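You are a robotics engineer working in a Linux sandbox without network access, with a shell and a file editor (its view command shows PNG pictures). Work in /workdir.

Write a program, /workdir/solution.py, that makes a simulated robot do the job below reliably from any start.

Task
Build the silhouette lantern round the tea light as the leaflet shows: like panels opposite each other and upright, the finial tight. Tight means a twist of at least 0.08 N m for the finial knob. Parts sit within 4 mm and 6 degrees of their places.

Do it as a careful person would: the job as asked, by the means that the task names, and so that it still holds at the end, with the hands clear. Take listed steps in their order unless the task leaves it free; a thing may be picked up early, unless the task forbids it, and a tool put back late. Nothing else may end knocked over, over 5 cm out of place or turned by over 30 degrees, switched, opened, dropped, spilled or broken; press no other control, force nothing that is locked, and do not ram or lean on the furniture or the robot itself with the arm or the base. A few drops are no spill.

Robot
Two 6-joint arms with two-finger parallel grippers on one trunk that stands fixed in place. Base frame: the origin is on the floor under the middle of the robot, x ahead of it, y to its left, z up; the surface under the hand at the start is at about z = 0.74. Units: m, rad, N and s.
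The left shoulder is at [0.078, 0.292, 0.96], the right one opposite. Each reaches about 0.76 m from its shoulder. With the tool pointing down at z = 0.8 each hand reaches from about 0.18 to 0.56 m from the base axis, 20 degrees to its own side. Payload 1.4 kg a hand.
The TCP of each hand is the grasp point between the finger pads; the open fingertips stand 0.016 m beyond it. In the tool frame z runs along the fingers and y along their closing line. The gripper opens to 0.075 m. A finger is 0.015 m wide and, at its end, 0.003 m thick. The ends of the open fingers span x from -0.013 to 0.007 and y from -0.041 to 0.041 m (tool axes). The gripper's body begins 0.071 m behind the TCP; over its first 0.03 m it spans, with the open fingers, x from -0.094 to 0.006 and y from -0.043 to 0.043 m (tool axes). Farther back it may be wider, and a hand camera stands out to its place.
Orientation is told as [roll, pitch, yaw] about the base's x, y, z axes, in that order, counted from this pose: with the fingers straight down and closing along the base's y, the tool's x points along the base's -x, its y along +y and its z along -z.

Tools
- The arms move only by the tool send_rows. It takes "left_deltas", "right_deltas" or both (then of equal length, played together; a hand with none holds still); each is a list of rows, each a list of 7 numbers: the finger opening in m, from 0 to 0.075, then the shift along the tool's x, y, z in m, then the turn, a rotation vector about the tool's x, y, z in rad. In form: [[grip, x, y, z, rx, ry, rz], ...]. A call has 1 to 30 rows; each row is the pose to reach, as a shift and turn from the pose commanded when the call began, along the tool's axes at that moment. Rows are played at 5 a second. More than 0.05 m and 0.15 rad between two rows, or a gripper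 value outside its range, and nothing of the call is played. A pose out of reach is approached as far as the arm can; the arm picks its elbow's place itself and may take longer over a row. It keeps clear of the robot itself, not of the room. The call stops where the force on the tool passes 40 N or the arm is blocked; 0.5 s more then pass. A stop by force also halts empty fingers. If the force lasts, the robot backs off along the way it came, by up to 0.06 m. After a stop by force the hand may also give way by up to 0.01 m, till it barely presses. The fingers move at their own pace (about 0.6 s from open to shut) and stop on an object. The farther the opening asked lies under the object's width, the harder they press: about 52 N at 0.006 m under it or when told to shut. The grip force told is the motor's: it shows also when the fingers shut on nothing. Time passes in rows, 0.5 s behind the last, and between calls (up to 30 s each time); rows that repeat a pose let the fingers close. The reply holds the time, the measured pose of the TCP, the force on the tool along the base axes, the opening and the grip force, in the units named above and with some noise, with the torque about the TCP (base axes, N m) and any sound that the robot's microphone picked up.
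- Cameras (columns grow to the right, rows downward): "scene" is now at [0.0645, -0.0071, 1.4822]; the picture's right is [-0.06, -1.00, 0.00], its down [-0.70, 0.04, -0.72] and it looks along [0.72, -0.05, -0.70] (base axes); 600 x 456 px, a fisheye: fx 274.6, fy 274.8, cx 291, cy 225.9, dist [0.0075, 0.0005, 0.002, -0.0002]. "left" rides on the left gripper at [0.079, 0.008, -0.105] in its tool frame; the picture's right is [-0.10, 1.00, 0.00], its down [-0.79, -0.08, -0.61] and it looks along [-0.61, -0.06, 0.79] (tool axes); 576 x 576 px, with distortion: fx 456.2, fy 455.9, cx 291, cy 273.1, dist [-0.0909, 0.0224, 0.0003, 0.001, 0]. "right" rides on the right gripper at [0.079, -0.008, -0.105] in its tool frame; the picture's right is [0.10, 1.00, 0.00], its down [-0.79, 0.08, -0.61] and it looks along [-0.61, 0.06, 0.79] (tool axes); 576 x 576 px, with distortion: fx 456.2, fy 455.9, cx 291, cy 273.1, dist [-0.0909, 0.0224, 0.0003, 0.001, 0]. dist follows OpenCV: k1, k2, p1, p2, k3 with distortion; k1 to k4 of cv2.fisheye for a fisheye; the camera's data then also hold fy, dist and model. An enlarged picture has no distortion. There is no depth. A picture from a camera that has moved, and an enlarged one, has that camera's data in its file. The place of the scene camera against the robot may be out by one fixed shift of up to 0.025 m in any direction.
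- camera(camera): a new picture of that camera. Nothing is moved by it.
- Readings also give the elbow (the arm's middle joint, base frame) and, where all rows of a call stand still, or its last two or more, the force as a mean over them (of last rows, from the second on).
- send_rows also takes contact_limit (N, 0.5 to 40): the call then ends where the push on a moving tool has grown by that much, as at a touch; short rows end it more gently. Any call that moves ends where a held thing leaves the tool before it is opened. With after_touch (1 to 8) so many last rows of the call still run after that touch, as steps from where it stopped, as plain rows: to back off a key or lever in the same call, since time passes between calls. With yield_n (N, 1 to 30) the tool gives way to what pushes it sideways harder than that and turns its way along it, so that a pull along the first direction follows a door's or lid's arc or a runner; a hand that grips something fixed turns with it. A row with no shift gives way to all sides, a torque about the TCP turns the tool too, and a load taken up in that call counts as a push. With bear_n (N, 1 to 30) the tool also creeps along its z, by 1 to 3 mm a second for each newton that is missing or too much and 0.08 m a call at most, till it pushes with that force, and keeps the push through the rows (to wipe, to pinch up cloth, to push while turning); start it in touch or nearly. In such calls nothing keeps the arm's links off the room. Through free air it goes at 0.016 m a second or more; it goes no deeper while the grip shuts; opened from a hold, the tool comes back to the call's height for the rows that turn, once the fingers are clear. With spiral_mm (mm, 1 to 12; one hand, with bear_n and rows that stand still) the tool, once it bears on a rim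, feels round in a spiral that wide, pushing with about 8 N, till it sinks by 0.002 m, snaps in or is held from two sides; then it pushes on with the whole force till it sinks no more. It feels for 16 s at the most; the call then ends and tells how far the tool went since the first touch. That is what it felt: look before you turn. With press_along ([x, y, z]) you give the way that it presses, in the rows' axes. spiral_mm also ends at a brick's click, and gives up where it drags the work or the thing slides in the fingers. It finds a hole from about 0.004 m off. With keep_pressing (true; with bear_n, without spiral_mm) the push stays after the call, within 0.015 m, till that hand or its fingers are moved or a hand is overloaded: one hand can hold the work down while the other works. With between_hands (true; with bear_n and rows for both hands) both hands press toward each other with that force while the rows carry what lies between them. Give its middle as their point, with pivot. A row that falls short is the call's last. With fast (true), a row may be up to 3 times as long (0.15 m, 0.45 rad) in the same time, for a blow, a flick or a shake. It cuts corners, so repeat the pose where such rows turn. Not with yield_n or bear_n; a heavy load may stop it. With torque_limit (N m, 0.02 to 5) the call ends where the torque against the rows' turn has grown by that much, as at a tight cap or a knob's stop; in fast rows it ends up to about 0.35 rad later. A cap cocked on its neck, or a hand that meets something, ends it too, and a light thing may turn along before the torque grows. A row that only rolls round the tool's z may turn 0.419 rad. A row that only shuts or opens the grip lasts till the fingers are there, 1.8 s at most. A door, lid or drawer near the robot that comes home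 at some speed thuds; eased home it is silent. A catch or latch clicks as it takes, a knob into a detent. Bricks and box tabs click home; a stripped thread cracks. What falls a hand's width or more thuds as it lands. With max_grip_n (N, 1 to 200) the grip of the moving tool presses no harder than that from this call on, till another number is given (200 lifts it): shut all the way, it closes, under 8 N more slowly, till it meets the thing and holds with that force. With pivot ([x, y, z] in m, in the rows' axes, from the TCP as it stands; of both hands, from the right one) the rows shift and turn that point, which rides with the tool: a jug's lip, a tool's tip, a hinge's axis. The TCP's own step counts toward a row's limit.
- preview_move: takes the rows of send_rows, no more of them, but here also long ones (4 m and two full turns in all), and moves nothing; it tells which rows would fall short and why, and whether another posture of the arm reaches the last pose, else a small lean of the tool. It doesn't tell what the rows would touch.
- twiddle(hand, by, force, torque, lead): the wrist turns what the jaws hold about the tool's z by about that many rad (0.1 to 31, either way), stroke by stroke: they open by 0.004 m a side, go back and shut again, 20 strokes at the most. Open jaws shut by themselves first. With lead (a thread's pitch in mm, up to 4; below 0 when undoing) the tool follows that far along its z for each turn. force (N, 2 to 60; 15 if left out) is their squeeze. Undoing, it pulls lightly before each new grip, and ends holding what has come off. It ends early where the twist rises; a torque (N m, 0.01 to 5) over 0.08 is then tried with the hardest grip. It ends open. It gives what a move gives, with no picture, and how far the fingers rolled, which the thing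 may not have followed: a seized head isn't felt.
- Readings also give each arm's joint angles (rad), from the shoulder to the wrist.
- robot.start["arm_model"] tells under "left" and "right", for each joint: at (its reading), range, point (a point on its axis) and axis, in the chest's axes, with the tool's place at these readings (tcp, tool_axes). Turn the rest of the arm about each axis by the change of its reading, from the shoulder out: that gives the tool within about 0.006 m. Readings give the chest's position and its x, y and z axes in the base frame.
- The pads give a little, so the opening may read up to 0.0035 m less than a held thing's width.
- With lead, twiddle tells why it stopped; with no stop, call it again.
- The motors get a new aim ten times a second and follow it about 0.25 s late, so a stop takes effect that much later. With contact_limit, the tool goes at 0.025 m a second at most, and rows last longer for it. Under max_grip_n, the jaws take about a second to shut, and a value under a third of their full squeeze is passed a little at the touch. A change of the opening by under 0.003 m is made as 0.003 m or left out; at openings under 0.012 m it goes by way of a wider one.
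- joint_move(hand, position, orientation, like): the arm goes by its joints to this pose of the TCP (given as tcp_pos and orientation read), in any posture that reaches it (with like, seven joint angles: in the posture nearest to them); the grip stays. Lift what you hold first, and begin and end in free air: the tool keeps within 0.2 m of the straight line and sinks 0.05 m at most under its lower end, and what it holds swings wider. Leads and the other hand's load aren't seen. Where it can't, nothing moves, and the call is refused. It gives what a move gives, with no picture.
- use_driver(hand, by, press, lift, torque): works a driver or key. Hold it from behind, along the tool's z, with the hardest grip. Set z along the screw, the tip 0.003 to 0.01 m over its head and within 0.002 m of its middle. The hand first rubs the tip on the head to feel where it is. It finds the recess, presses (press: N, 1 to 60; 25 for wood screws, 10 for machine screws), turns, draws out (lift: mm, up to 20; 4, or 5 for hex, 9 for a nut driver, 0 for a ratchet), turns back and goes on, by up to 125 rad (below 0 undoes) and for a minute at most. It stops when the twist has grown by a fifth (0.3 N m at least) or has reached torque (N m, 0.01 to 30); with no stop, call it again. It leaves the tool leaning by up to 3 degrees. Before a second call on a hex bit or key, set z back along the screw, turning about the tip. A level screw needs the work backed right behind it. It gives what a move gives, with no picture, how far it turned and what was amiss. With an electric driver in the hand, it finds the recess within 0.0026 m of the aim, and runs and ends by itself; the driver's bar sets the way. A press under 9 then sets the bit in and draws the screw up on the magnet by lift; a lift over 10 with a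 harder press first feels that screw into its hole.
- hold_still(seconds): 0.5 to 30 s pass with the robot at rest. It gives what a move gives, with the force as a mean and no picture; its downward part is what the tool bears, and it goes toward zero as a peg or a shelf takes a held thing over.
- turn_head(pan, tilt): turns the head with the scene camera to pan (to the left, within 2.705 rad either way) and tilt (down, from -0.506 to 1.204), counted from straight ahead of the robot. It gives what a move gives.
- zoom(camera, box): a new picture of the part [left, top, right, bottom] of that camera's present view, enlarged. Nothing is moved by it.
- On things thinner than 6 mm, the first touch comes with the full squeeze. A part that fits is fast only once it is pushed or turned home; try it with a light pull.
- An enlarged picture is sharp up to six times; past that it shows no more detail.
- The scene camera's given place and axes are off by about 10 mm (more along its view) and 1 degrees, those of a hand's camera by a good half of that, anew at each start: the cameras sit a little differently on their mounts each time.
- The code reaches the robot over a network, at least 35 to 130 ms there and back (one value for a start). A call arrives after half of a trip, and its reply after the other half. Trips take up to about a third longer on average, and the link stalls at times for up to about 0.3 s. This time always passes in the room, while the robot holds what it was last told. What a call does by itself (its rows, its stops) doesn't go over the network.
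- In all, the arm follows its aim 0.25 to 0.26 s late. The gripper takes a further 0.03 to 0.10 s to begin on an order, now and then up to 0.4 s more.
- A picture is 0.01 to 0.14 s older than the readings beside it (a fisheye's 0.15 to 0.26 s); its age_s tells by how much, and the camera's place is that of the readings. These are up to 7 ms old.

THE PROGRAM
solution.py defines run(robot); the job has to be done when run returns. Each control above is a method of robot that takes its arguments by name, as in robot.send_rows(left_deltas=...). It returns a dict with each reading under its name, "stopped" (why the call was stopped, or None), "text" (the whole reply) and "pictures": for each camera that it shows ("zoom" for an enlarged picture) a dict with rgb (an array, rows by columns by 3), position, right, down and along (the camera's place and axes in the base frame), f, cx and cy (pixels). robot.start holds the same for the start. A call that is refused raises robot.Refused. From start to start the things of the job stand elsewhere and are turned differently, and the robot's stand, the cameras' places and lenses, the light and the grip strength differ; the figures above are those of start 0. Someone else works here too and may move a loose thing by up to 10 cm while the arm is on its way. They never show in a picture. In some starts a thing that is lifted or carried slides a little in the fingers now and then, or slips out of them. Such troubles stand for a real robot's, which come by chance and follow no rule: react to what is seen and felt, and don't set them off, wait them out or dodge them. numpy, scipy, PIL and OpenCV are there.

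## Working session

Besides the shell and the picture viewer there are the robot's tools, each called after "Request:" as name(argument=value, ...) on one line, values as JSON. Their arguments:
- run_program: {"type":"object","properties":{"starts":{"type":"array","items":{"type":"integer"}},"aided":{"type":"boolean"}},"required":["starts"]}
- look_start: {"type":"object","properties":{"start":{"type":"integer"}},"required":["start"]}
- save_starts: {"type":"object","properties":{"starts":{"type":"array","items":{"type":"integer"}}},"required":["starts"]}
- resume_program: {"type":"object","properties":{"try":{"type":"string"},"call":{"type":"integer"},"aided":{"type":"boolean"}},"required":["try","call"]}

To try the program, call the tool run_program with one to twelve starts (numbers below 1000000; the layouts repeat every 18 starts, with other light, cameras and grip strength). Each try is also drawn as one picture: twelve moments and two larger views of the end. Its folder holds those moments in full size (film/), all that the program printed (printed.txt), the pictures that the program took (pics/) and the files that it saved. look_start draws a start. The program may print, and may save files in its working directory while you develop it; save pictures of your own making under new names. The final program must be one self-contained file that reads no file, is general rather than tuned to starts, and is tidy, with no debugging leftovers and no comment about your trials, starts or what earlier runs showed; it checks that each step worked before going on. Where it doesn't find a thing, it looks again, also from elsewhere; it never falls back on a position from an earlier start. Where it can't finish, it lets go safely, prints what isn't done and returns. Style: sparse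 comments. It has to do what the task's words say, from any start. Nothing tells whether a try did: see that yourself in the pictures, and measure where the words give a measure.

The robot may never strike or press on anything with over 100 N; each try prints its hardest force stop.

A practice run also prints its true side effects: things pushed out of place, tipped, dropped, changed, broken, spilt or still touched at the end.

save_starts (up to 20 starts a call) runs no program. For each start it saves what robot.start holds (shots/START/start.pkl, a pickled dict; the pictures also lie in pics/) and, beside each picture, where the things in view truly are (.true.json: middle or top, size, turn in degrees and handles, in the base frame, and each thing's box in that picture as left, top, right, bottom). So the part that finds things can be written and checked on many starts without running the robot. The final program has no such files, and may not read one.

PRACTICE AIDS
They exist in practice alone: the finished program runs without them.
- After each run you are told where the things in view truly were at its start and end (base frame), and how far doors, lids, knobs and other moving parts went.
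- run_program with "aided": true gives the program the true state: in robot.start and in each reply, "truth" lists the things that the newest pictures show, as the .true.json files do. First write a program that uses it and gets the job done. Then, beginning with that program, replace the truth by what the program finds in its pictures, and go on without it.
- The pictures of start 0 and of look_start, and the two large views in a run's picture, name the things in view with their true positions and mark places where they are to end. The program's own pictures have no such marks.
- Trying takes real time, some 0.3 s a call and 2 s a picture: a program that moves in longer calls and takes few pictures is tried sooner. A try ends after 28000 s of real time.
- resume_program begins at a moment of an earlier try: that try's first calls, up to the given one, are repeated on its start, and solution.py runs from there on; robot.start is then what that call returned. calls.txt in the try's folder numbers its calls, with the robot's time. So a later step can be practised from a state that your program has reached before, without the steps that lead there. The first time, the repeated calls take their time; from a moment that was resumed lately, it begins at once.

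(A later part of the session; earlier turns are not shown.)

```bash
cd /workdir && cat src/f_room.py src/g_parts.py
```

```text
# ---------------------------------------------------------------- keeping clear

def placed(shape, T):
    R = T[:3, :3]
    return [(apply(T, points), np.c_[planes[:, :3] @ R.T, planes[:, 3] - planes[:, :3] @ R.T @ T[:3, 3]])
            for points, planes in zip(shape.pieces, shape.planes)]


@lru_cache(None)
def beam(length):
    return Shape([box((-34, length + 34), (-36, 36), (-34, 34))])


def limbs(arm, q):
    """Upper arm, forearm and the two parts of the wrist."""
    _, axes, points = arm.links(q + arm.errors[:6])
    points, pieces = points + arm.errors[6:9], []
    wrist = points[4] + axes[4] * ((points[5] - points[4]) @ axes[4])
    for a, b in ((points[1], points[2]), (points[2], points[3]), (points[3], wrist), (wrist, points[4])):
        x = unit(b - a)
        pieces += placed(beam(round(np.linalg.norm(b - a) / MM)), pose(a, np.c_[x, axes[1], np.cross(x, axes[1])]))
    return pieces


def berth(arm, q, gripper):
    """The room left before the robot itself stops the gripper, short of its trunk and of the arm's shoulder."""
    P = apply(arm.forward(q), np.vstack(gripper.pieces))
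    trunk = np.hypot(*np.maximum(P - TRUNK.pieces[0].max(0), 0).T[::2])
    return min(trunk.min() - 0.045, np.hypot(*(P[:32] - arm.points[0]).T[:2]).min() - 0.09)


def off_the_board(T, opening):
    """Whether all of a gripper at this pose but its fingertips keeps off the board."""
    P = np.vstack(gripper_shape(round(opening / MM)).pieces)
    return apply(T, P[P[:, 2] < -0.02])[:, 2].min() > BOARD_TOP + 3 * MM


class Room:
    """What one arm has to keep clear of. The other arm counts as somewhat thicker than it is drawn here."""

    def __init__(self, arm, bodies, other=None):
        self.arm, self.known = arm, {}
        self.pieces = [p for b in bodies if arm.hand not in b.chain() for p in placed(b.shape, b.world())]
        self.swell = np.zeros(len(self.pieces))
        if other:
            self.add_arm(other, other.q)

    def add_arm(self, other, q):
        T = other.tool(q)
        pieces = placed(other.hand.shape, T) + limbs(other, q)
        pieces += placed(other.load.shape, T @ other.load.T) if other.load else []
        self.pieces, self.swell = self.pieces + pieces, np.r_[self.swell, np.full(len(pieces), 0.03)]

    @cached_property
    def bounds(self):
        return np.array([p.min(0) for p, _ in self.pieces]), np.array([p.max(0) for p, _ in self.pieces])

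    def distance(self, pieces, enough=0.05):
        least, (low, high) = enough, self.bounds
        for points, planes in pieces:
            apart = np.maximum(low - points.max(0), points.min(0) - high).max(1)
            for k in np.flatnonzero(apart - self.swell < least):
                corners, faces = self.pieces[k]
                least = min(least, max(apart[k], ((points @ faces[:, :3].T).min(0) + faces[:, 3]).max(),
                                       ((corners @ planes[:, :3].T).min(0) + planes[:, 3]).max()) - self.swell[k])
        return least

    def clearance(self, q, opening=None):
        """The least distance of the arm from the rest: as it is, or without a load at this opening."""
        arm, T = self.arm, self.arm.tool(q)
        shape = arm.hand.shape if opening is None else gripper_shape(round(opening / MM))
        pieces = placed(shape, T) + limbs(arm, q)
        if arm.load and opening is None:
            pieces += placed(arm.load.shape, T @ arm.load.T)
        return min(self.distance(pieces), berth(arm, q, shape))

    def trouble(self, T, opening):
        """How awkward a pose of the hand is; inf where it can't be taken."""
        key = (T.round(4) + 0.0).tobytes(), opening
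            q = self.arm.joints(T, margin=0.04)
            clearance = -1 if q is None else self.clearance(q, opening)
            self.known[key] = np.inf if clearance < 1.5 * MM else (
                3 * max(0, 1 - clearance / 0.012) ** 2 + 3 * max(0, 1 - self.arm.leeway(q) / 0.25) ** 2
                + 10 * max(0, 0.95 - q[2]) ** 2)

    def troubles(self, poses, opening):
        total = 0
        for T in poses:
            total += self.trouble(T, opening) if total < np.inf else 0
        return total

    def steps(self, a, b):
        n = int(np.abs((b - a) * [0.5, 0.5, 0.4, 0.3, 0.3, 0.15]).max() / 0.014) + 1
        return np.linspace(a, b, n + 1)[1:]

    def route(self, start, goal, margin=0.025):
        """Joint positions to pass on a clear way, or None."""
        arm = self.arm
        ends = [(arm.tool(q), self.clearance(q)) for q in (start, goal)]

        def clear(a, b):
            for q in self.steps(a, b)[::-1]:
                T = arm.tool(q)
                need = min(c - MM + 0.2 * np.linalg.norm(gap(T, E) * LEVER) for E, c in ends)
                if self.clearance(q) < min(need, margin):
                    return False
            return True

        if clear(start, goal):
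            return [goal]
        rng, nodes = np.random.default_rng(1), [start, goal]
        for k in range(40):
            T = ends[k % 2][0] if k < 16 else arm.tool(start + rng.random() * (goal - start))
            size = 0.3 + k / 30
            back = unit((arm.points[0] - T[:3, 3]) * [1, 1, 0])
            shift = EZ * rng.uniform(0.04, 0.16) + back * rng.uniform(0, 0.08) + rng.normal(size=3) * 0.03
            q = arm.joints(nudged(T, np.r_[shift, np.cross(EZ, back) * rng.uniform(0, 0.3)] * size))
            if q is not None and self.clearance(q) > margin:
                nodes.append(q)
        cost = np.array([[np.linalg.norm((a - b) * [1, 1, 1, 0.6, 0.6, 0.3]) + 0.15 for a in nodes] for b in nodes])
        tried = set()
        while True:
            total, before = dijkstra(cost, indices=0, return_predecessors=True)
            if np.isinf(total[1]):
                return None
            way = [1]
            while way[0]:
                way.insert(0, before[way[0]])
            for a, b in zip(way, way[1:]):
                if (a, b) not in tried and not clear(nodes[a], nodes[b]):
                    cost[a, b] = cost[b, a] = 0
                    break
                tried.add((a, b))
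            else:
                return [nodes[k] for k in way[1:]]


# ---------------------------------------------------------------- parts, grips and the poses of each fitting

LEANS = (0, 10, 20, 30, 40, 50, -10, -20)
QUARTERS = [turn(k * 90 * DEG * EZ) for k in range(4)]
POST_TILT, ROOF_SEAT, STUD_TOP = 14, 81 * MM, 55 * MM


def grips(heights, leans=LEANS, shifts=(0,), yaws=(0,)):
    """Costs and poses of the hand on an upright part, the lowest corner of the fingertips at one of these heights."""
    return [((lean / 35) ** 2 + 0.02 * abs(x) + 0.06 * (z - heights[0]),
             pose(R=turn(yaw * DEG * EZ)) @ pose(np.array([x, 0, z + 7 * abs(np.sin(lean * DEG))]) * MM,
                                                 upright(0, lean * DEG)) @ pose([0.001, 0, -0.016]))
            for z in heights for lean in leans for x in shifts for yaw in yaws]


def side_grips(places, reach_over=0):
    """The same on a part that lies with its y up, at these places along its z; reach_over favours a hand
    that comes from over the part's top."""
    frames = [(0.03 * abs(z - places[0]), pose(z * MM * EZ, np.c_[EZ, EX, EY])) for z in places]
    return [(first + cost + reach_over * (1 + (F @ grip)[2, 2]), F @ grip)
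            for first, F in frames for cost, grip in grips([-5], (0, 15, 30, 45, -15, -25), yaws=(0, 180))]


class Rest:
    """A way to stand on the board: its pose there, the turn after which it looks the same, a step of that turn,
    and how far the pose is in doubt (mm, mrad)."""

    def __init__(self, T, period, step, spread, stand=None):
        self.T, self.period, self.step, self.spread = T, period * DEG, step * DEG, np.array(spread, float)
        self.stand = stand


RESTS = {
    BASE: [Rest(pose(BASE_HEIGHT * EZ), 90, 2.5, [5, 5, 0.1, 0.1, 0.1, 50])],
    POST: [Rest(pose(), 90, 15, [3, 3, 0.1, 5, 5, 200], Shape([box((-15, 15), (-15, 15), (0, 24))]))],
    PANEL: [Rest(pose(R=turn(a * DEG * EX)), 180, 3, [3, 3, 0.1, 40, 0.1, 60], HOLDER) for a in (5, -5)],
    ROOF: [Rest(pose(), 90, 3, [5, 5, 0.1, 0.1, 0.1, 50])],
    LIGHT: [Rest(pose(), 0, 1, [5, 5, 0.1, 0.1, 0.1, 0.1]),
            Rest(pose(-2 * MM * EZ, turn(25 * DEG * EY)), 360, 15, [5, 5, 0.1, 50, 50, 0.1])],
    FINIAL: [Rest(pose(), 0, 1, [5, 5, 0.1, 0.1, 0.1, 0.1])],
}


# The play of the posts in their sockets and of the roof on them, and the finial's way down the stud.
SWAYS = {POST: grid([0], [0], [0], span(0.036, 0.004), span(0.036, 0.004), [0]),
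         ROOF: grid(span(0.006, 0.001), span(0.006, 0.001), [0], [0], [0], span(0.105, 0.015)),
         FINIAL: grid([0], [0], np.linspace(-7.2, -1, 32) * MM, [0], [0], [0])}
# Ways to slide between the fingers: a little, or far.
SLIPS = [grid(span(0.009, 0.0015), [0], span(0.024, 0.0015), [0], span(0.15, 0.025), [0]),
         grid(span(0.02, 0.002), [0], span(0.03, 0.002), [0], span(0.51, 0.03), [0])]
STRAYS = grid(span(0.021, 0.001), span(0.021, 0.001), [0], [0], [0], [0])


class Kind:
    """count: in the kit; turns: how many turns about z leave it the same; width: between the fingers; rise: the lift that frees it;
    force: of the grip; slack and play: how far its pose is in doubt where it stands and in the hand."""

    def __init__(self, shape, count, turns, holds, width, rise, force, slack, play):
        self.count = count
        self.shape, self.holds, self.width, self.rise, self.force = shape, holds, width * MM, rise * MM, force
        self.turns = [pose(R=turn(2 * np.pi * k / turns * EZ)) for k in range(turns)]
        self.slack, self.play = np.array(slack, float), np.array(play, float)
        self.wide, self.free = min(self.width + 18 * MM, OPEN), min(self.width + 11 * MM, OPEN)


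KINDS = {
    "tea light": Kind(LIGHT, 1, 24, grips([8]), 38, 45, 15, [4, 4, 0.7, 5, 5, 0.1], [3, 2, 3, 20, 40, 0.1]),
    "post": Kind(POST, 4, 4, grips([62, 70, 78]), 12, 40, 55, [4, 4, 0.5, 8, 8, 2], [3, 0.7, 3, 8, 30, 0.2]),
    "panel": Kind(PANEL, 4, 2, grips([55, 64], (0, 10, 20, 25, 30, 35, 40, 45), range(-14, 15, 7)), 2.4, 34, 45, [3, 3, 0.3, 20, 2, 10],
                  [3, 0.7, 3, 6, 30, 6]),
    "roof": Kind(ROOF, 1, 4, grips([33], yaws=range(0, 90, 15)), 28, 45, 45, [4, 4, 1, 5, 5, 30], [3, 3, 3, 30, 30, 30]),
    "finial": Kind(FINIAL, 1, 24, grips([10]), 26, 45, 20, [4, 4, 0.7, 5, 5, 0.1], [3, 2, 3, 15, 40, 0.1]),
}
LYING = {name: Kind(KINDS[name].shape, 0, 1, holds, width, 45, force, [4, 1.5, 4, 15, 40, 15], [0.5, 3, 3, 120, 8, 8])
         for name, holds, width, force in (("tea light", side_grips([9], 10), 38, 15),
                                           ("post", side_grips([22, 12, 34, 55, 80, 98]), 12, 40),
                                           ("panel", side_grips([22, 12, 34, 55, 75]), 65, 12),
                                           ("finial", side_grips([16], 10), 26, 20))}


class Part(Frame):
    """stands: it was found upright on the board or in its stand; lying: it is to be taken, or is held, from the side."""
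    stands, doubtful, lying = True, False, False

    def __init__(self, name, T, stands=True, doubtful=False):
        super().__init__(T, shape=KINDS[name].shape)
        self.name, self.stands, self.doubtful = name, stands, doubtful
        self.figure, self.seat, self.fitted, self.lying = None, None, False, False

    @property
    def kind(self):
        return (LYING if self.lying else KINDS)[self.name]

    @property
    def height(self):
        return np.vstack(self.shape.pieces)[:, 2].max()

    def headroom(self, T, up=EZ):
        """The lift that takes the fingertips of a hand at this pose clear over the part."""
        tips = apply(T, box((-10, 6), (0,), (16,)))
        return max((corners_of(self) @ up).max() + 0.011 - (tips @ up).min(), self.kind.rise)


def post_pose(socket, way, slack, height, tilt=POST_TILT):
    """A post leaning towards a corner of its socket, with its low corner slack short of it at a height (mm)."""
    corner = 5.7 * MM * way
    lean = turn(np.cross(EZ, unit(way)) * tilt * DEG)
    return socket @ pose(corner + (height * EZ - slack * way) * MM, lean) @ pose(-corner)


def panel_pose(slot, x, y, z, roll=0, swing=0):
    """A panel with its first corner at x, y, z (mm) of the slot, the other corner raised and swung aside."""
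    R = turn(swing * DEG * EZ) @ turn(-roll * DEG * EY)
    return slot @ pose(np.array([x, y, z]) * MM, R) @ pose(32.5 * MM * EX)


def light_uses(base):
    return [([base @ R, nudged(base @ R, 0.04 * EZ)], base @ R) for R in KINDS["tea light"].turns]


def post_uses(base, corner):
    sockets = [base @ pose(corner, R) for R in QUARTERS]
    return [([post_pose(socket, way, 3.5, 18), nudged(socket, 0.02 * EZ), nudged(socket, -0.02 * EZ)], (socket, way))
            for socket in sockets for way in np.sign(CORNERS)]


def panel_uses(base, side):
    slots = [base @ pose(side * SOCKET, R) for R in QUARTERS if abs(R[:, 0] @ side) < 0.5]
    return [([slot, panel_pose(slot, -26.5, 0, 100, 12), panel_pose(slot, -32.5, 0, 80)], slot) for slot in slots]


def roof_uses(base):
    seats = [base @ pose(ROOF_SEAT * EZ, R) for R in QUARTERS]
    return [([T, nudged(T, 0.03 * EZ)], T) for T in seats]


def finial_uses(top):
    poses = [top @ R for R in KINDS["finial"].turns]
    return [([nudged(T, 0.02 * EZ), T @ pose(R=turn(-0.7 * EZ)), T @ pose(R=turn(0.7 * EZ))], T) for T in poses]
```

```bash
cd /workdir && cat src/h_bench.py
```

```text
# ---------------------------------------------------------------- looking and moving

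def note(*words):
    pass


class Bench:
    def __init__(self, robot):
        self.robot = robot
        self.arms = [Arm(robot, "left"), Arm(robot, "right")]
        self.things, self.trunk = [], Frame(np.eye(4), shape=TRUNK)
        self.base = self.head = self.area = self.rack = None
        self.picks = []

    def other(self, arm):
        return self.arms[arm is self.arms[0]]

    def bodies(self):
        return self.things + [arm.hand for arm in self.arms] + [self.trunk]

    def room(self, arm):
        return Room(arm, self.bodies(), self.other(arm))

    def beside(self, arm):
        """The room that the other arm leaves, now and in the poses that it is about to take."""
        other = self.other(arm)
        room = Room(arm, [], other)
        for q in other.errand:
            room.add_arm(other, q)
        return room

    def set_errand(self, arm, poses):
        self.other(arm).errand, arm.errand = [], [q for q in map(arm.joints, poses) if q is not None]

    def travel(self, arm, q):
        if q is None:
            raise Failed("a pose is out of reach")
        if np.abs(q - arm.q).max() < 0.01:
            return
        room = self.room(arm)
        way = room.route(arm.q, q) or room.route(arm.q, q, 0.012)
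        if way is None:
            raise Failed("no clear way for the %s arm" % arm.name)
        path = np.vstack([room.steps(a, b) for a, b in zip([arm.q] + way, way)])
        keep = sorted({0, *range(1, len(path), 2), *range(max(len(path) - 3, 0), len(path))})
        if np.abs(q - arm.q).max() > 0.4:
            arm.patch = np.eye(4)
        if not arm.follow(list(path[keep])):
            raise Failed("the %s arm was stopped on its way" % arm.name)

    def park(self, arm):
        self.travel(arm, arm.home)

    def go(self, arm, T):
        """Takes the hand to a pose, after the other arm has made way if it has to."""
        q = arm.joints(T)
        if q is not None and (self.beside(arm).clearance(q) < 0.015 or self.room(arm).route(arm.q, q) is None):
            with suppress(Failed):
                self.park(self.other(arm))
        self.travel(arm, q)

    def measure(self, views, free, reach, fixed=()):
        """Fits the frames in free, each within its spread, to the edges of those and the fixed bodies."""
        for frame, spread in free.items():
            frame.spread = np.asarray(spread, float) * MM
        shown = [b for b in [*free, *fixed] if b.shape and len(b.shape.edges)]
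        fit(views, self.bodies(), reach, [(v, b) for v in views for b in shown])
        for frame in free:
            frame.spread = None
        return min(b.support for b in shown)

    def anchor(self, arm, reach=0.012, spread=(10, 10, 10, 30, 30, 30)):
        """Finds the hand's true pose from the base in its picture."""
        view = arm.view(corners_of(self.base), reach + 0.004)
        if self.measure([view], {arm.hand: spread}, reach, [self.base]) < 0.5:
            arm.note(arm.reply)
            return False
        arm.learn(self.base.support > 0.8 and self.base.shares[view][1] > 90)
        return True

    def gauge(self, arm):
        """Measures the first joint's backlash: how far the hand stays behind on turning to and fro."""
        lags = []
        for way in (1, -1):
            arm.follow([arm.q + way * k * np.eye(6)[0] for k in (0.02, 0.035, 0.04)])
            expected = arm.modelled(arm.q, arm.errors)
            view = arm.view(corners_of(self.base), 0.012)
            if self.measure([view], {arm.hand: [3, 3, 3, 10, 10, 10]}, 0.008, [self.base]) > 0.7:
                seen = apply(expected @ inv(arm.hand.T), self.base.T[:3, 3]) - arm.points[0]
                lags.append(np.arctan2(seen[1], seen[0]) * arm.axes[0, 2])
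        arm.lash = np.clip((lags[0] - lags[1]) / 2, 0, 0.012) if len(lags) == 2 else 0.003
        arm.sightings, arm.bearing = [], np.inf
        arm.note(arm.reply)
        self.anchor(arm)

    def lookouts(self, arm, point, distances, clear=0.035, count=400):
        """Clear joint positions from which the hand's camera has a point in view."""
        room, rng, found = self.room(arm), np.random.default_rng(0), []
        bearing = np.arctan2(*(point - arm.points[0])[1::-1])
        for _ in range(count):
            yaw, lean, roll, up, aside = rng.uniform([-70, -10, -15, 18, -14], [70, 60, 15, 32, 14]) * DEG
            R = upright(bearing + yaw, lean) @ turn(roll * EX)
            sight = unit(np.array([-np.tan(up), np.tan(aside), 1]))
            q = arm.joints(pose(point - R @ (arm.eye.T[:3, 3] + rng.uniform(*distances) * sight), R), margin=0.08)
            if q is not None and room.clearance(q) > clear:
                found.append(q)
        return found

    def unseen(self, arm, q, points, owner=None):
        """The share of these points that the hand's camera would miss from there."""
        hand = Frame(arm.tool(q), shape=arm.hand.shape)
        eye = hand.T @ arm.eye.T
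        P = apply(inv(eye), points)
        missed = np.abs(P[:, :2]).max(1) > 0.56 * P[:, 2]
        for body in self.bodies():
            if body is not owner and body.shape is not BOARD:
                missed |= ray_hits(eye[:3, 3], points, hand if body is arm.hand else body, 0) < 0.97
        return missed.mean()

    def marks(self):
        return apply(self.base.T, np.r_[CORNERS, 1.5 * np.array(CORNERS)] + 2 * MM * EZ)

    def tune(self, arm):
        """Learns how the arm's readings are off, from looks at the base in widely different postures."""
        point, visited = self.base.T[:3, 3], [arm.q]
        for _ in range(10):
            first = not arm.sightings
            found = [q for q in self.lookouts(arm, point, (0.22, 0.42), 0.049 if len(arm.sightings) < 2 else 0.035)
                     if unit(apply(arm.tool(q), arm.eye.T[:3, 3]) - point)[2] > 0.48
                     and min(np.abs(q - v).max() for v in visited) > 0.1 and self.unseen(arm, q, self.marks()) < 0.2]
            if len(arm.sightings) >= 6 or not found:
                break
            if first:
                visited.append(max(found, key=lambda q: arm.tool(q)[2, 3] + 0.3 * min(arm.leeway(q), 0.3)))
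            else:
                visited.append(max(found, key=lambda q: min(np.linalg.norm(q - v) for v in visited[1:])))
            try:
                self.travel(arm, visited[-1])
            except Failed:
                continue
            if self.anchor(arm, *((0.06, (25, 25, 25, 80, 80, 80)) if first else (0.02,))) and first:
                self.gauge(arm)
        self.park(arm)
        if len(arm.sightings) < 3:
            raise Failed("the %s hand's camera doesn't find the base" % arm.name)

    def watch(self, worker, points, tried=()):
        """Brings the other hand's camera to where it sees these points across the worker's own view."""
        arm, middle = self.other(worker), points.mean(0)
        room = self.beside(arm)
        own = unit((middle - worker.eye.world()[:3, 3]) * [1, 1, 0])
        if arm.grip < OPEN:
            arm.set_grip(OPEN)

        def fault(q):
            way = middle - apply(arm.tool(q), arm.eye.T[:3, 3])
            return (self.unseen(arm, q, points) + 0.7 * self.unseen(arm, q, self.marks()) + 0.5 * np.linalg.norm(way)
                    + 0.5 * (unit(way * [1, 1, 0]) @ own) ** 2 + 0.3 * abs(unit(way)[2] + 0.5)
                    + 300 * max(0, 0.05 - room.distance(placed(arm.hand.shape, arm.tool(q)) + limbs(arm, q))) ** 2
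                    + sum(np.abs(q - t).max() < 0.4 for t in tried))

        found = self.lookouts(arm, (middle + self.base.T[:3, 3]) / 2, (0.26, 0.46), count=600)
        for cost, q in sorted((fault(q), tuple(q)) for q in found)[:6]:
            if fault(arm.q) < cost + 0.12:
                return
            try:
                self.travel(arm, np.array(q))
            except Failed:
                continue
            self.anchor(arm)
            note("watch", len(found), cost, self.base.support)
            return
        raise Failed("no place to watch from")

    def locate(self, arm, view, body, reach):
        """Finds the hand's pose from a body in its picture, if enough of that shows."""
        before = arm.hand.T
        for wider, support, hits in ((1, 0.5, 20), (4, 0.65, 70)):
            spread = wider * np.array([3, 3, 3, 8, 8, 8])
            if self.measure([view], {arm.hand: spread}, wider * reach, [body]) > support and body.shares[view][0] > hits:
                return True
            arm.hand.T = before
        return False

    def look(self, points, free=None, held=None):
        """Pictures of both hands: finds the hands from the base, then the free bodies and the held part."""
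        free = {**{arm.hand: [1, 1, 1, 3, 3, 3] for arm in self.arms}, **(free or {})}
        shots = {arm.view(np.r_[corners_of(self.base)[1::2], points], 0.008): arm for arm in self.arms}
        views, sure = list(shots), [view for view, arm in shots.items() if self.locate(arm, view, self.base, 0.005)]
        if not sure:
            raise Failed("the base isn't where it was")
        for body in [b for b in free if b.shape in SWAYS and b.seat is not None]:
            body.T = body.seat
            body.T = inv(body.parent.world()) @ seek(sure, body, self.bodies(), body.world() @ SWAYS[body.shape])[0]
            if body.shape is ROOF:
                self.measure(sure, {body: free[body]}, 0.002)
                sure += [view for view, arm in shots.items() if view not in sure and self.locate(arm, view, body, 0.008)]
        if held:
            free[held] = held.kind.play / 2
        self.measure(views, free, 0.0025, [self.base])
        if held:
            self.follow_slip(views, free, held)
        for arm in self.arms:
            arm.learn(False)

    def follow_slip(self, views, free, held):
        """Takes the held part to have slid, or its hand to be elsewhere, where that suits the pictures better."""
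        hand, bodies = held.parent, self.bodies()
        pairs = [(v, b) for v in views for b in (held, self.base) if b.shares.get(v, (0, 0))[1] > 15]
        watcher, = [v for v in views if v.eye.parent is not hand]
        hits, count = held.shares.get(watcher, (0, 0))

        def state():
            score = np.mean([seek([v], b, bodies, b.world()[None])[1] for v, b in pairs]) if pairs else 0
            return score, [(b, b.T, b.support) for b in free]

        def restore(frames):
            for body, T, support in frames:
                body.T, body.support = T, support

        def slid(slips):
            hold = pose(inv(held.T)[:3, 3] * [1, 0, 1])
            found, score = seek(views, held, bodies, held.world() @ hold @ slips @ inv(hold))
            if np.abs(gap(held.world(), found)[:3]).max() < 2 * MM or score < seek(views, held, bodies, held.world()[None])[1] - 0.02:
                return False
            held.T = inv(hand.T) @ found
            self.measure(views, free, 0.002, [self.base])
            return True

        def strayed(shifts):
            axes = pose(R=watcher.eye.world()[:3, :3])
            hand.T = seek([watcher], held, bodies, axes @ shifts @ inv(axes) @ held.world())[0] @ inv(held.T)
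            self.measure(views, {**free, hand: [3, 3, 3, 6, 6, 6]}, 0.003, [self.base])
            return True

        score, first = state()
        best = score + 0.015, first
        for guess, ways, wanted in ((slid, SLIPS[0], True), (strayed, STRAYS, hits < 0.6 * count), (slid, SLIPS[1], held.support < 0.6)):
            restore(first)
            if wanted and guess(ways):
                note("slid?", guess.__name__, score, state()[0], gap(first[list(free).index(hand)][1], hand.T)[:3] * 1000, twist_of(inv(first[list(free).index(held)][1]) @ held.T) * 1000)
                best = max(best, state(), key=lambda s: s[0])
        restore(best[1])

    def open_room(self, arm, part):
        return Room(arm, [b for b in self.things if b is not part and b.shape not in (BOARD, HOLES)] + [self.trunk])

    def best_use(self, room, part, grip, uses):
        costs = [(room.troubles([P @ grip for P in use[0]], part.kind.free), use) for use in uses]
        return min(costs, key=lambda t: t[0])

    def plan(self, part, uses, arms):
        """The least awkward arm, turn of the part, grip and use; a use has poses that the part is to take."""
        best, kind = (np.inf, None), part.kind
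        for arm in arms:
            room = self.open_room(arm, part)
            for first, grip in sorted(kind.holds, key=lambda g: g[0]):
                if first >= best[0]:
                    break
                take = put = np.inf, None
                for R in kind.turns:
                    T = part.T @ R @ grip
                    reach = np.linalg.norm(T[:3, 3] - arm.points[1])
                    if reach < 0.66 and abs(T[2, 1]) < 0.7 and off_the_board(T, kind.wide):
                        poses = [nudged(T, h * EZ) for h in np.linspace(0.006 * part.lying, part.headroom(T), 3)]
                        tried = sum(a is arm and np.linalg.norm(gap(P, T) * LEVER) < 0.03 for a, P in self.picks)
                        cost = 3 * reach + 20 * T[2, 1] ** 2 + tried + room.troubles(poses, kind.wide)
                        take = min(take, (cost, R), key=lambda t: t[0])
                if first + take[0] < best[0]:
                    put = self.best_use(room, part, grip, uses)
                if first + take[0] + put[0] < best[0]:
                    best = first + take[0] + put[0], (arm, take[1], grip, put[1])
        if best[1] is None:
            raise Failed("no way to take and place the " + part.name)
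        return best[1]
```

```bash
cd /workdir && cat src/h_survey.py src/h_tumble.py
```

```text
# ---------------------------------------------------------------- finding the kit with the scene camera

def panorama(robot, f=1250.0):
    """One sharp pinhole picture of the work area, put together from enlarged parts."""
    lens = robot.camera(camera="scene")["pictures"]["scene"]
    eye = told_pose(lens)
    P = apply(inv(eye), box((150, 720), (-540, 540), (750,)))
    low, high = (P[:, :2] / P[:, 2:]).min(0), (P[:, :2] / P[:, 2:]).max(0)
    rgb = np.zeros((*((high - low) * f).astype(int)[::-1], 3), np.uint8)
    for rows in np.array_split(np.arange(rgb.shape[0]), 2):
        for columns in np.array_split(np.arange(rgb.shape[1]), 4):
            xy = np.stack(np.meshgrid(columns, rows), -1) / f + low
            rim = xy[::len(rows) // 2 - 1, ::len(columns) // 2 - 1].reshape(-1, 2)
            corners = framing(lens, eye, apply(eye, np.c_[rim, np.ones(len(rim))]), 0.008)
            tile = robot.zoom(camera="scene", box=corners)["pictures"]["zoom"]
            at = [xy[..., 1] * tile["f"] + tile["cy"], xy[..., 0] * tile["f"] + tile["cx"]]
            for k in range(3):
                rgb[rows[:, None], columns, k] = ndi.map_coordinates(tile["rgb"][..., k], at, order=1, mode="nearest")
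    return dict(tile, rgb=rgb, f=f, cx=-low[0] * f, cy=-low[1] * f)


@lru_cache(3)
def colour_masks(view):
    r, g, b = np.moveaxis(view.soft ** 2, -1, 0)
    red, blue = r / g, b / g
    green = (red < 0.86) & (g > 24)
    level = np.median(g[green]) if green.mean() > 0.02 else 0.6 * np.median(g)
    plain, warm = (np.abs(red - 1.03) < 0.16) & (blue > 0.75), (red > 0.8) & (blue < 0.4)
    black = np.maximum(r, g) < 0.4 * level
    return {"green": green, "grey": plain & (g > 0.5 * level), "white": plain & (g > 1.3 * level), "black": black,
            "lit": ~black, "warm": warm, "copper": red > 1.6, "rosy": red > 1.3, "brass": warm & (np.abs(red - 1.32) < 0.3)}


def rim_of(mask):
    """Pixels on the outline of the mask's largest patch."""
    labels, count = ndi.label(ndi.binary_opening(mask, iterations=2))
    if count == 0:
        return np.zeros((0, 2))
    patch = ndi.binary_fill_holes(labels == 1 + np.bincount(labels.ravel())[1:].argmax())
    return np.argwhere(patch & ~ndi.binary_erosion(patch))[:, ::-1].astype(float)


def ground(view, uv, height):
    origin, rays = view.eye.world()[:3, 3], view.rays(uv)
    return origin + rays * (height - origin[2]) / rays[..., 2:]


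def find_board(view):
    """The board's pose. The view's camera is set right so that the board lies level."""
    rim, told = rim_of(colour_masks(view)["green"])[::8], view.eye.T
    if len(rim) < 100:
        return None
    rim = rim[(np.c_[rim, np.ones(len(rim))] @ ConvexHull(rim).equations.T).max(1) > -6]
    middle = np.mean(np.percentile(ground(view, rim, BOARD_TOP), [2, 98], axis=0), 0)

    def board(x):
        return pose(middle + [x[6], x[7], 0], turn(x[8] * EZ))

    def misses(x):
        view.eye.T = nudged(told, x[:6])
        beyond = (np.abs(apply(inv(board(x)), ground(view, rim, BOARD_TOP))[:, :2]) - BOARD_HALF).max(1)
        return np.r_[beyond / MM, x[:6] / 0.015, x[8] / 0.01]

    x = np.zeros(9)
    for scale in (3, 1):
        x = least_squares(misses, x, loss="cauchy", f_scale=scale, x_scale=0.01).x
    return board(x) if (np.abs(misses(x)) < 2).mean() > 0.7 else None


def find_leaflet(view, board):
    """The leaflet stands behind the board: a slab that leans back from its white front edge."""
    white = colour_masks(view)["white"].copy()
    uv = np.argwhere(white)
    P = apply(inv(board), ground(view, uv[:, ::-1], TABLE_TOP))
    white[tuple(uv[(P[:, 0] < BOARD_HALF[0]) | (np.abs(P[:, 1]) > BOARD_HALF[1] + 0.05)].T)] = False
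    rim = ground(view, rim_of(ndi.binary_closing(white, iterations=3)), TABLE_TOP)
    if len(rim) < 300:
        return Frame(board @ pose([0.19, 0, 0], turn(15 * DEG * EY)), shape=LEAFLET)
    hull = rim[ConvexHull(rim[:, :2]).vertices]
    a, b = max(zip(hull, np.roll(hull, -1, 0)), key=lambda edge: edge[0][1] - edge[1][1])
    R = turn(np.arctan2(b[0] - a[0], a[1] - b[1]) * EZ)
    along = (rim - a) @ R[:, 1]
    return Frame(pose(a + R[:, 1] * (along.min() + along.max()) / 2, R @ turn(15 * DEG * EY)), shape=LEAFLET)


def covered(view, bodies):
    mask = Image.new("1", tuple(view.size))
    for body in bodies:
        for piece in body.shape.pieces:
            P = apply(body.world(), piece)
            uv = view.pixels(P[apply(inv(view.eye.world()), P)[:, 2] > 0.02])
            if len(uv) > 2:
                ImageDraw.Draw(mask).polygon([tuple(p) for p in uv[ConvexHull(uv, qhull_options="QJ").vertices]], 1)
    return np.array(mask)


def colour_share(view, mask, look, points):
    uv = view.pixels(points)
    at = np.clip(uv.astype(int), 0, view.size - 1)
    return np.minimum((mask[at[..., 1], at[..., 0]] * view.holds(uv, 0)).mean(-1) / look[2], 1)


def within(area, spots):
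    """Which spots lie on or round the board, and before the leaflet."""
    on, behind = (apply(inv(T), spots) for T in area)
    return (np.abs(on[..., :2]) < BOARD_HALF + 0.12).all(-1) & ((behind[..., 0] < -0.01) | (np.abs(behind[..., 1]) > 0.24))


def likely_poses(view, masks, looks, rest, area, count=10):
    """Where on and round the board the colours suit a thing that rests in this way."""
    xs, ys = (span(half + 0.11, 0.004) for half in BOARD_HALF)
    spots = apply(area[0], np.stack(np.meshgrid(xs, ys, [0], indexing="ij"), -1)[:, :, 0])
    yaws, shares, found = np.arange(0, max(rest.period, 1e-6), 3 * rest.step), [], []
    for yaw in yaws:
        share = within(area, spots)
        for look in looks:
            share = share * colour_share(view, masks[look[0]], look, spots[:, :, None] + apply(rest.T, look[1]) @ turn(yaw * EZ).T)
        shares.append(ndi.gaussian_filter(share, 0.7))
    shares = np.array(shares)
    while len(found) < count and shares.max() > 0.35:
        k, i, j = np.unravel_index(shares.argmax(), shares.shape)
        found.append(pose(spots[i, j], turn(yaws[k] * EZ)))
        shares[max(k - 1, 0):k + 2, np.linalg.norm(spots - spots[i, j], axis=-1) < 0.014] = 0
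    return found


def in_sight(view, points, body, bodies):
    origin = view.eye.world()[:3, 3]
    free = [ray_hits(origin, points, b, 2 * MM) > 1 for b in bodies if body not in b.chain()]
    return np.all(free + [view.holds(view.pixels(points))], 0)


def likeness(view, body, bodies):
    """How well a body that has just been fitted shows in colours and edges, from 0 to 1."""
    look = LOOKS[body.shape][0]
    points = apply(body.world(), look[1])
    shown = in_sight(view, points, body, bodies)
    share = colour_share(view, colour_masks(view)[look[0]], look, points[shown]) if shown.mean() > 0.25 else 0
    hits, seen = body.shares.get(view, (0, 0))
    return share ** 0.5 * (seek([view], body, bodies, body.world()[None], 1.2)[1] * seen + hits) / (2 * seen + 24)


def search(view, body, area, known):
    """Moves the body to where it shows best among the known bodies; says whether that is well enough."""
    explained, best = covered(view, [b for b in known if body not in b.chain()]), (0.43, body.T, False)
    masks = {name: np.where(explained, 0.2 + 0.1 * mask, mask) for name, mask in colour_masks(view).items()}
    shifts = grid(span(0.009, 0.0015), span(0.009, 0.0015), [0], [0], [0], [0])
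    for rest in RESTS[body.shape]:
        bodies = known + [body] + [Frame(np.eye(4), parent=body, shape=stand) for stand in [rest.stand] if stand]
        for spot in likely_poses(view, masks, LOOKS[body.shape], rest, area):
            trials = []
            for yaw in span(min(4 * rest.step, rest.period / 2), rest.step):
                body.T = spot @ pose(R=turn(yaw * EZ)) @ rest.T
                trials.append(seek([view], body, bodies, shifts @ body.T, 1.2))
            body.T, body.spread = max(trials, key=lambda t: t[1])[0], rest.spread * MM
            fit([view], bodies, 0.002, [(view, body)])
            body.spread = None
            best = max(best, (likeness(view, body, bodies), body.T, True), key=lambda t: t[0])
    body.quality, body.T, found = best
    return found


def figure_of(views, panel, bodies):
    """How well the better of the figures matches a panel's pattern of paper and metal, and its name."""
    cells, scores = box(range(-24, 25, 2), (0,), range(16, 78, 2)), dict.fromkeys(FIGURES, 0)
    for view in views:
        shown = cells[in_sight(view, apply(panel.world(), cells), panel, bodies)]
        if len(shown) > 100:
            blue = view.colours(view.pixels(apply(panel.world(), shown)))[:, 2]
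            x, _, z = np.rint(np.abs(shown) / MM).astype(int).T
            for name, corners in FIGURES.items():
                paper = Image.new("L", (30, 86), 1)
                ImageDraw.Draw(paper).polygon(corners, 0)
                paper = np.array(paper)[z, x]
                scores[name] += ((paper - paper.mean()) * (blue - blue.mean())).sum() / (blue.std() + 0.01)
    return max((score, name) for name, score in scores.items())


class Surveyor(Bench):
    def parts(self, name):
        return [b for b in self.things if isinstance(b, Part) and b.name == name]

    def overview(self):
        for arm in self.arms:
            self.travel(arm, arm.wide)
        return View(panorama(self.robot), self.head)

    def known(self):
        return [b for b in self.bodies() if b.shape not in (BOARD, LEAFLET)]

    def find_more(self, view, name):
        while len(self.parts(name)) < KINDS[name].count:
            part = Part(name, np.eye(4))
            if not search(view, part, self.area, self.known()):
                break
            part.figure = figure_of([view], part, self.known())[1] if name == "panel" else None
            note("found", name, part.figure, part.quality, gap(self.base.T, part.T) * 1000)
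            self.things.append(part)

    def first_survey(self):
        """Sets up the world from the scene camera: the board, the leaflet, the base and the parts in their stands."""
        for arm in self.arms:
            arm.jump(arm.wide)
        self.base = Frame(np.eye(4), shape=BASE)
        for pan, tilt in ((0, 1.1), (0, 1.0), (0.25, 1.1), (-0.25, 1.1)):
            self.robot.turn_head(pan=pan, tilt=tilt)
            view = View(panorama(self.robot))
            board = find_board(view)
            if board is not None:
                leaflet = find_leaflet(view, board)
                self.head, self.area = view.eye, (board, leaflet.T)
                if search(view, self.base, self.area, self.known()):
                    break
        else:
            raise Failed("the base isn't to be seen")
        self.base.T = squared(self.base.T, np.eye(4), 4)
        self.things = [self.base, Frame(np.eye(4), parent=self.base, shape=HOLES), Frame(board, shape=BOARD), leaflet]
        note("base", self.base.quality, twist_of(self.base.T) * 1000, "leaflet", gap(self.base.T, leaflet.T) * 1000)
        for name in ("roof", "post", "panel"):
            self.find_more(view, name)
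        self.things += [Frame(pose(p.T[:3, 3], level_axes(p.T)), shape=HOLDER) for p in self.parts("panel")]
        feet = np.array([post.T[:3, 3] for post in self.parts("post")])
        if len(feet) > 1:
            along = np.linalg.svd(feet - feet.mean(0))[2][0]
            self.rack = pose(feet.mean(0), turn(np.arctan2(-along[0], along[1]) * EZ))
            self.things.append(Frame(self.rack, shape=RACK))
        self.find_parts(view)

    def find_parts(self, view):
        for name in ("roof", "post", "panel", "tea light", "finial"):
            self.find_more(view, name)
        for post in self.parts("post"):
            if post.parent is None and self.rack is not None and abs(apply(inv(self.rack), post.T[:3, 3])[0]) < 0.006:
                post.T = pose(post.T[:3, 3], self.rack[:3, :3])

    def survey(self):
        """Finds the base and the standing parts anew. Those that weren't there before are in doubt."""
        view, before = self.overview(), self.base.T
        old = [b for b in self.things if isinstance(b, Part) and not b.parent]
        self.things = [b for b in self.things if b not in old]
        search(view, self.base, self.area, [b for b in self.known() if b is not self.base])
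        self.base.T = squared(self.base.T, before, 4)
        note("base moved", self.base.quality, gap(before, self.base.T) * 1000)
        if np.abs(gap(before, self.base.T) * [1, 1, 0, 0, 0, 0.05]).max() < 2 * MM:
            self.base.T = before
        self.find_parts(view)
        for part in self.things:
            if isinstance(part, Part) and not part.parent:
                part.doubtful = not any(p.name == part.name and p.stands and not p.doubtful
                                        and np.linalg.norm(gap(p.T, part.T)[:3]) < 0.008 for p in old)


# ---------------------------------------------------------------- finding parts that have fallen

def colour_odds(view, shape, known):
    """Where a shape's colour shows; in doubt where a known body may hide it."""
    tall = [b for b in known if b.shape not in (BASE, RACK, HOLDER)]
    shown = np.maximum(colour_masks(view)[FALLEN[shape][0]], 0.3 * covered(view, known))
    return np.where(covered(view, tall), 0.3, shown)


def tumble(views, shape, known, spots):
    """The pose, of any tilt, at which a shape shows best near these spots of the first view, and its merit.
    Many guesses improve at random, and the worst give way to the best. A guess is a turn, a centre,
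    and by how much the first and the last view disagree."""
    corners, rng = np.vstack(shape.pieces), np.random.default_rng()
    middle, size = (corners.min(0) + corners.max(0)) / 2, np.ptp(corners, axis=0).max()
    look, ways = FALLEN[shape], [view.eye.world()[:3, 3] - spots.mean(0) for view in views]
    masks, apart = [colour_odds(view, shape, known) for view in views], np.cross(unit(ways[0]), unit(ways[-1])) / 2
    E = outline(corners, step=6 * MM) if shape is FINIAL else shape.edges[::2]

    def rated(R, x, soft):
        poses = np.tile(np.eye(4), (len(x), 1, 1))
        poses[:, :3, :3], poses[:, :3, 3] = R, x[:, :3] - R @ middle
        height = (corners @ R[:, 2].T).min(0) + poses[:, 2, 3] - TABLE_TOP
        merit, edges = np.exp(np.minimum(height / 0.01, -height) - (x[:, 3] / 0.025) ** 2 + 0.08 * R[:, 2, 2] ** 3), []
        for view, mask, way, side in zip(views, masks, ways, (1, -1)):
            shifted = poses.copy()
            shifted[:, :3, 3] += side * x[:, 3:] * apart
            share = colour_share(view, mask, look, look[1] @ R.transpose(0, 2, 1) + shifted[:, None, :3, 3])
            merit *= (0.1 + share) ** (1 / len(views))
            blur = round(soft * MM * view.f / np.linalg.norm(way) + 0.2)
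            edges.append(outline_scores(view, E, shifted, blur) if soft else 1)
        return R, x, poses, merit * np.mean(edges, 0)

    count = 30000
    centres = spots[rng.integers(len(spots), size=count)]
    rays = views[0].eye.world()[:3, 3] - centres
    centres += rays / rays[:, 2:] * (rng.random((count, 1)) ** 2 * 0.14 - 0.015) + rng.normal(size=(count, 3)) * size / 6
    R = Rotation.from_quat(rng.normal(size=(count, 4)) * np.where(rng.random((count, 1)) < 0.2, [0.1, 0.1, 1, 1], 1))
    R, x, poses, merit = rated(R.as_matrix(), np.c_[centres, np.zeros(count)], 0)
    for soft, count in ((0, 600), (2.5, 300), (2.5, 100), (1.3, 40), (0.6, 15)):
        keep = np.repeat(np.argsort(-merit)[:count], 600 // count)
        R, x, poses, merit = rated(R[keep], x[keep], soft)
        for _ in range(15):
            step = rng.normal(size=(600, 7)) * 10 ** rng.uniform(-1.2, 0, (600, 1)) * (rng.random((600, 7)) < 0.6)
            new = rated(R @ Rotation.from_rotvec(0.3 * step[:, 4:]).as_matrix(), x + 0.007 * step[:, :4], soft)
            better = new[3] > merit
            for old, value in zip((R, x, poses, merit), new):
                old[better] = value[better]
    return poses[merit.argmax()], merit.max()


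def search_fallen(view, body, area, known):
    """Like search, for a part that may lie in any way."""
    uv = np.argwhere(ndi.binary_opening(colour_odds(view, body.shape, known) > 0.5, iterations=3))[:, ::-1]
    spots = ground(view, uv, BOARD_TOP + 0.01)
    spots = spots[within(area, spots)]
    if len(spots) < 40:
        return False
    body.T, merit = tumble([view], body.shape, known, spots)
    note("tumbled", body.name, merit, corners_of(body).mean(0) * 1000, body.T[2, 2])
    return merit > 0.2


def tenon_sign(views, post, bodies):
    """How plainly the post's grooves end where its foot is taken to be; middling if that is hidden."""
    signs = []
    for view in views:
        side = unit(np.cross(apply(inv(post.world()), view.eye.world()[:3, 3]), EZ))
        strips = np.linspace(-5, 5, 21)[:, None, None] * side + np.r_[5:15, 26:36][:, None] * EZ
        points = apply(post.world(), strips * MM)
        if in_sight(view, points.reshape(-1, 3), post, bodies).all():
            tones = view.colours(view.pixels(points)).mean(-1)
            change = tones[:, 10:].mean(1) - tones[:, :10].mean(1)
            signs.append(np.abs(change - np.median(change)).mean() / np.median(tones))
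    return min(signs, default=0.045)


def settle(views, part, bodies):
    """Decides what a part's outline leaves open: which end is its top, its figure, and its turn about its axis."""
    if part.shape in (POST, PANEL):
        ends, signs = [part.T, part.T @ pose(part.height * EZ, turn(np.pi * EY))], []
        for part.T in ends:
            signs.append(figure_of(views, part, bodies) if part.shape is PANEL else (tenon_sign(views, part, bodies), None))
        note("ends", signs)
        best = max((0, 1), key=lambda k: ends[k][2, 2] if abs(part.T[2, 2]) > 0.95 else signs[k][0])
        part.T, part.figure = ends[best], signs[best][1]
    part.lying = part.T[2, 2] < 0.7 and part.name in LYING
    if part.lying:
        up = part.T[2, :2] * [part.shape is not PANEL, 1]
        part.T = part.T @ pose(R=turn(np.arctan2(-up[0], up[1]) * EZ))


class Finder(Surveyor):
    def two_views(self, part):
        """Close pictures of a part from two sides."""
        point, views, ways = corners_of(part).mean(0), [], []
        points = point + (corners_of(part) - point)[::1 + len(corners_of(part)) // 16] * 1.2 + 3 * MM * EZ
        places = [(self.unseen(arm, q, points, part), unit(point - apply(arm.tool(q), arm.eye.T[:3, 3])), arm, q)
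                  for arm in self.arms for q in self.lookouts(arm, point, (0.23, 0.36))]
        for _ in range(min(5, len(places))):
            places.sort(key=lambda p: p[0] + abs(p[1][2] + 0.85) + 3 * sum(max(0, p[1] @ way - 0.75) for way in ways))
            _, way, arm, q = places.pop(0)
            with suppress(Failed):
                if not arm.load:
                    arm.set_grip(OPEN)
                self.go(arm, arm.tool(q))
                views.append(arm.view(point + box((-50, 50), (-50, 50), (-10, 20)), 0.015))
                views[-1].eye = Frame(arm.eye.world())
                ways.append(way)
            if len(views) == 2:
                return views
        raise Failed("no view of the " + part.name)

    def examine(self, part, known):
        """Finds how a part stands or lies; says whether it shows well."""
        views, guess, found = self.two_views(part), part.T, []
        tumbled = tumble(views, part.shape, known, corners_of(part).mean(0, keepdims=True))[0]
        eyes = [view.eye.T for view in views]
        for part.T, bonus in ((guess, 0.06 * part.stands), (tumbled, 0)):
            for view, T in zip(views, eyes):
                view.eye.T = T
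            free = {view.eye: [2, 2, 0.5, 3, 3, 5] for view in views}
            free[part] = KINDS[part.name].slack if bonus else [3, 3, 3, 50, 50, 50]
            support = self.measure(views, free, 0.007 if bonus else 0.002)
            found.append((support + bonus, part.T, bonus > 0, [view.eye.T for view in views]))
        support, part.T, part.stands, eyes = max(found, key=lambda f: f[0])
        note("examined", part.name, [round(f[0], 2) for f in found], gap(self.base.T, part.T)[:3] * 1000, part.T[2, 2])
        if support < 0.5:
            part.T = guess
            return False
        for view, T in zip(views, eyes):
            view.eye.T = T
        settle(views, part, known)
        part.doubtful = False
        return True

    def sweep(self):
        """Pictures of the whole board: from the head, and then piece by piece from the hands."""
        yield self.overview()
        for x, y in ((0.1, 0.22), (0.1, -0.22), (0.13, 0), (-0.1, 0.2), (-0.1, -0.2)):
            arm, point = self.arms[y < 0], apply(self.area[0], [x, y, 0])
            patch = point + box((-80, 0, 80), (-80, 0, 80), (20,))
            for q in sorted(self.lookouts(arm, point, (0.25, 0.4)), key=lambda q: self.unseen(arm, q, patch))[:1]:
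                self.go(arm, arm.tool(q))
                view = arm.view(patch, 0.05)
                view.eye = Frame(arm.eye.world())
                yield view

    def gather(self, name):
        """Makes sure of all the parts of a kind: examines those in doubt and looks for those that are missing."""
        decoys = []

        def complete():
            for part in self.parts(name):
                if part.doubtful and not self.examine(part, [b for b in self.things if b in self.known() and b is not part]):
                    self.things.remove(part)
                    decoys.append(part)
            return len(self.parts(name)) == KINDS[name].count

        if complete():
            return
        for view in self.sweep():
            known = self.known()
            for find in (search, search_fallen, search_fallen):
                part = Part(name, np.eye(4), stands=find is search, doubtful=True)
                if find(view, part, self.area, known + decoys + self.parts(name)):
                    self.things.append(part)
                    if complete():
                        return
        self.things += [part for part in decoys if part.stands][:KINDS[name].count - len(self.parts(name))]

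    def loose(self, name, figure):
        """The parts of a kind that are yet to be fitted."""
        self.gather(name)
        found = [p for p in self.parts(name) if not p.fitted and p.figure == figure]
        if not found:
            raise Failed("the %s isn't to be seen" % name)
        return found
```

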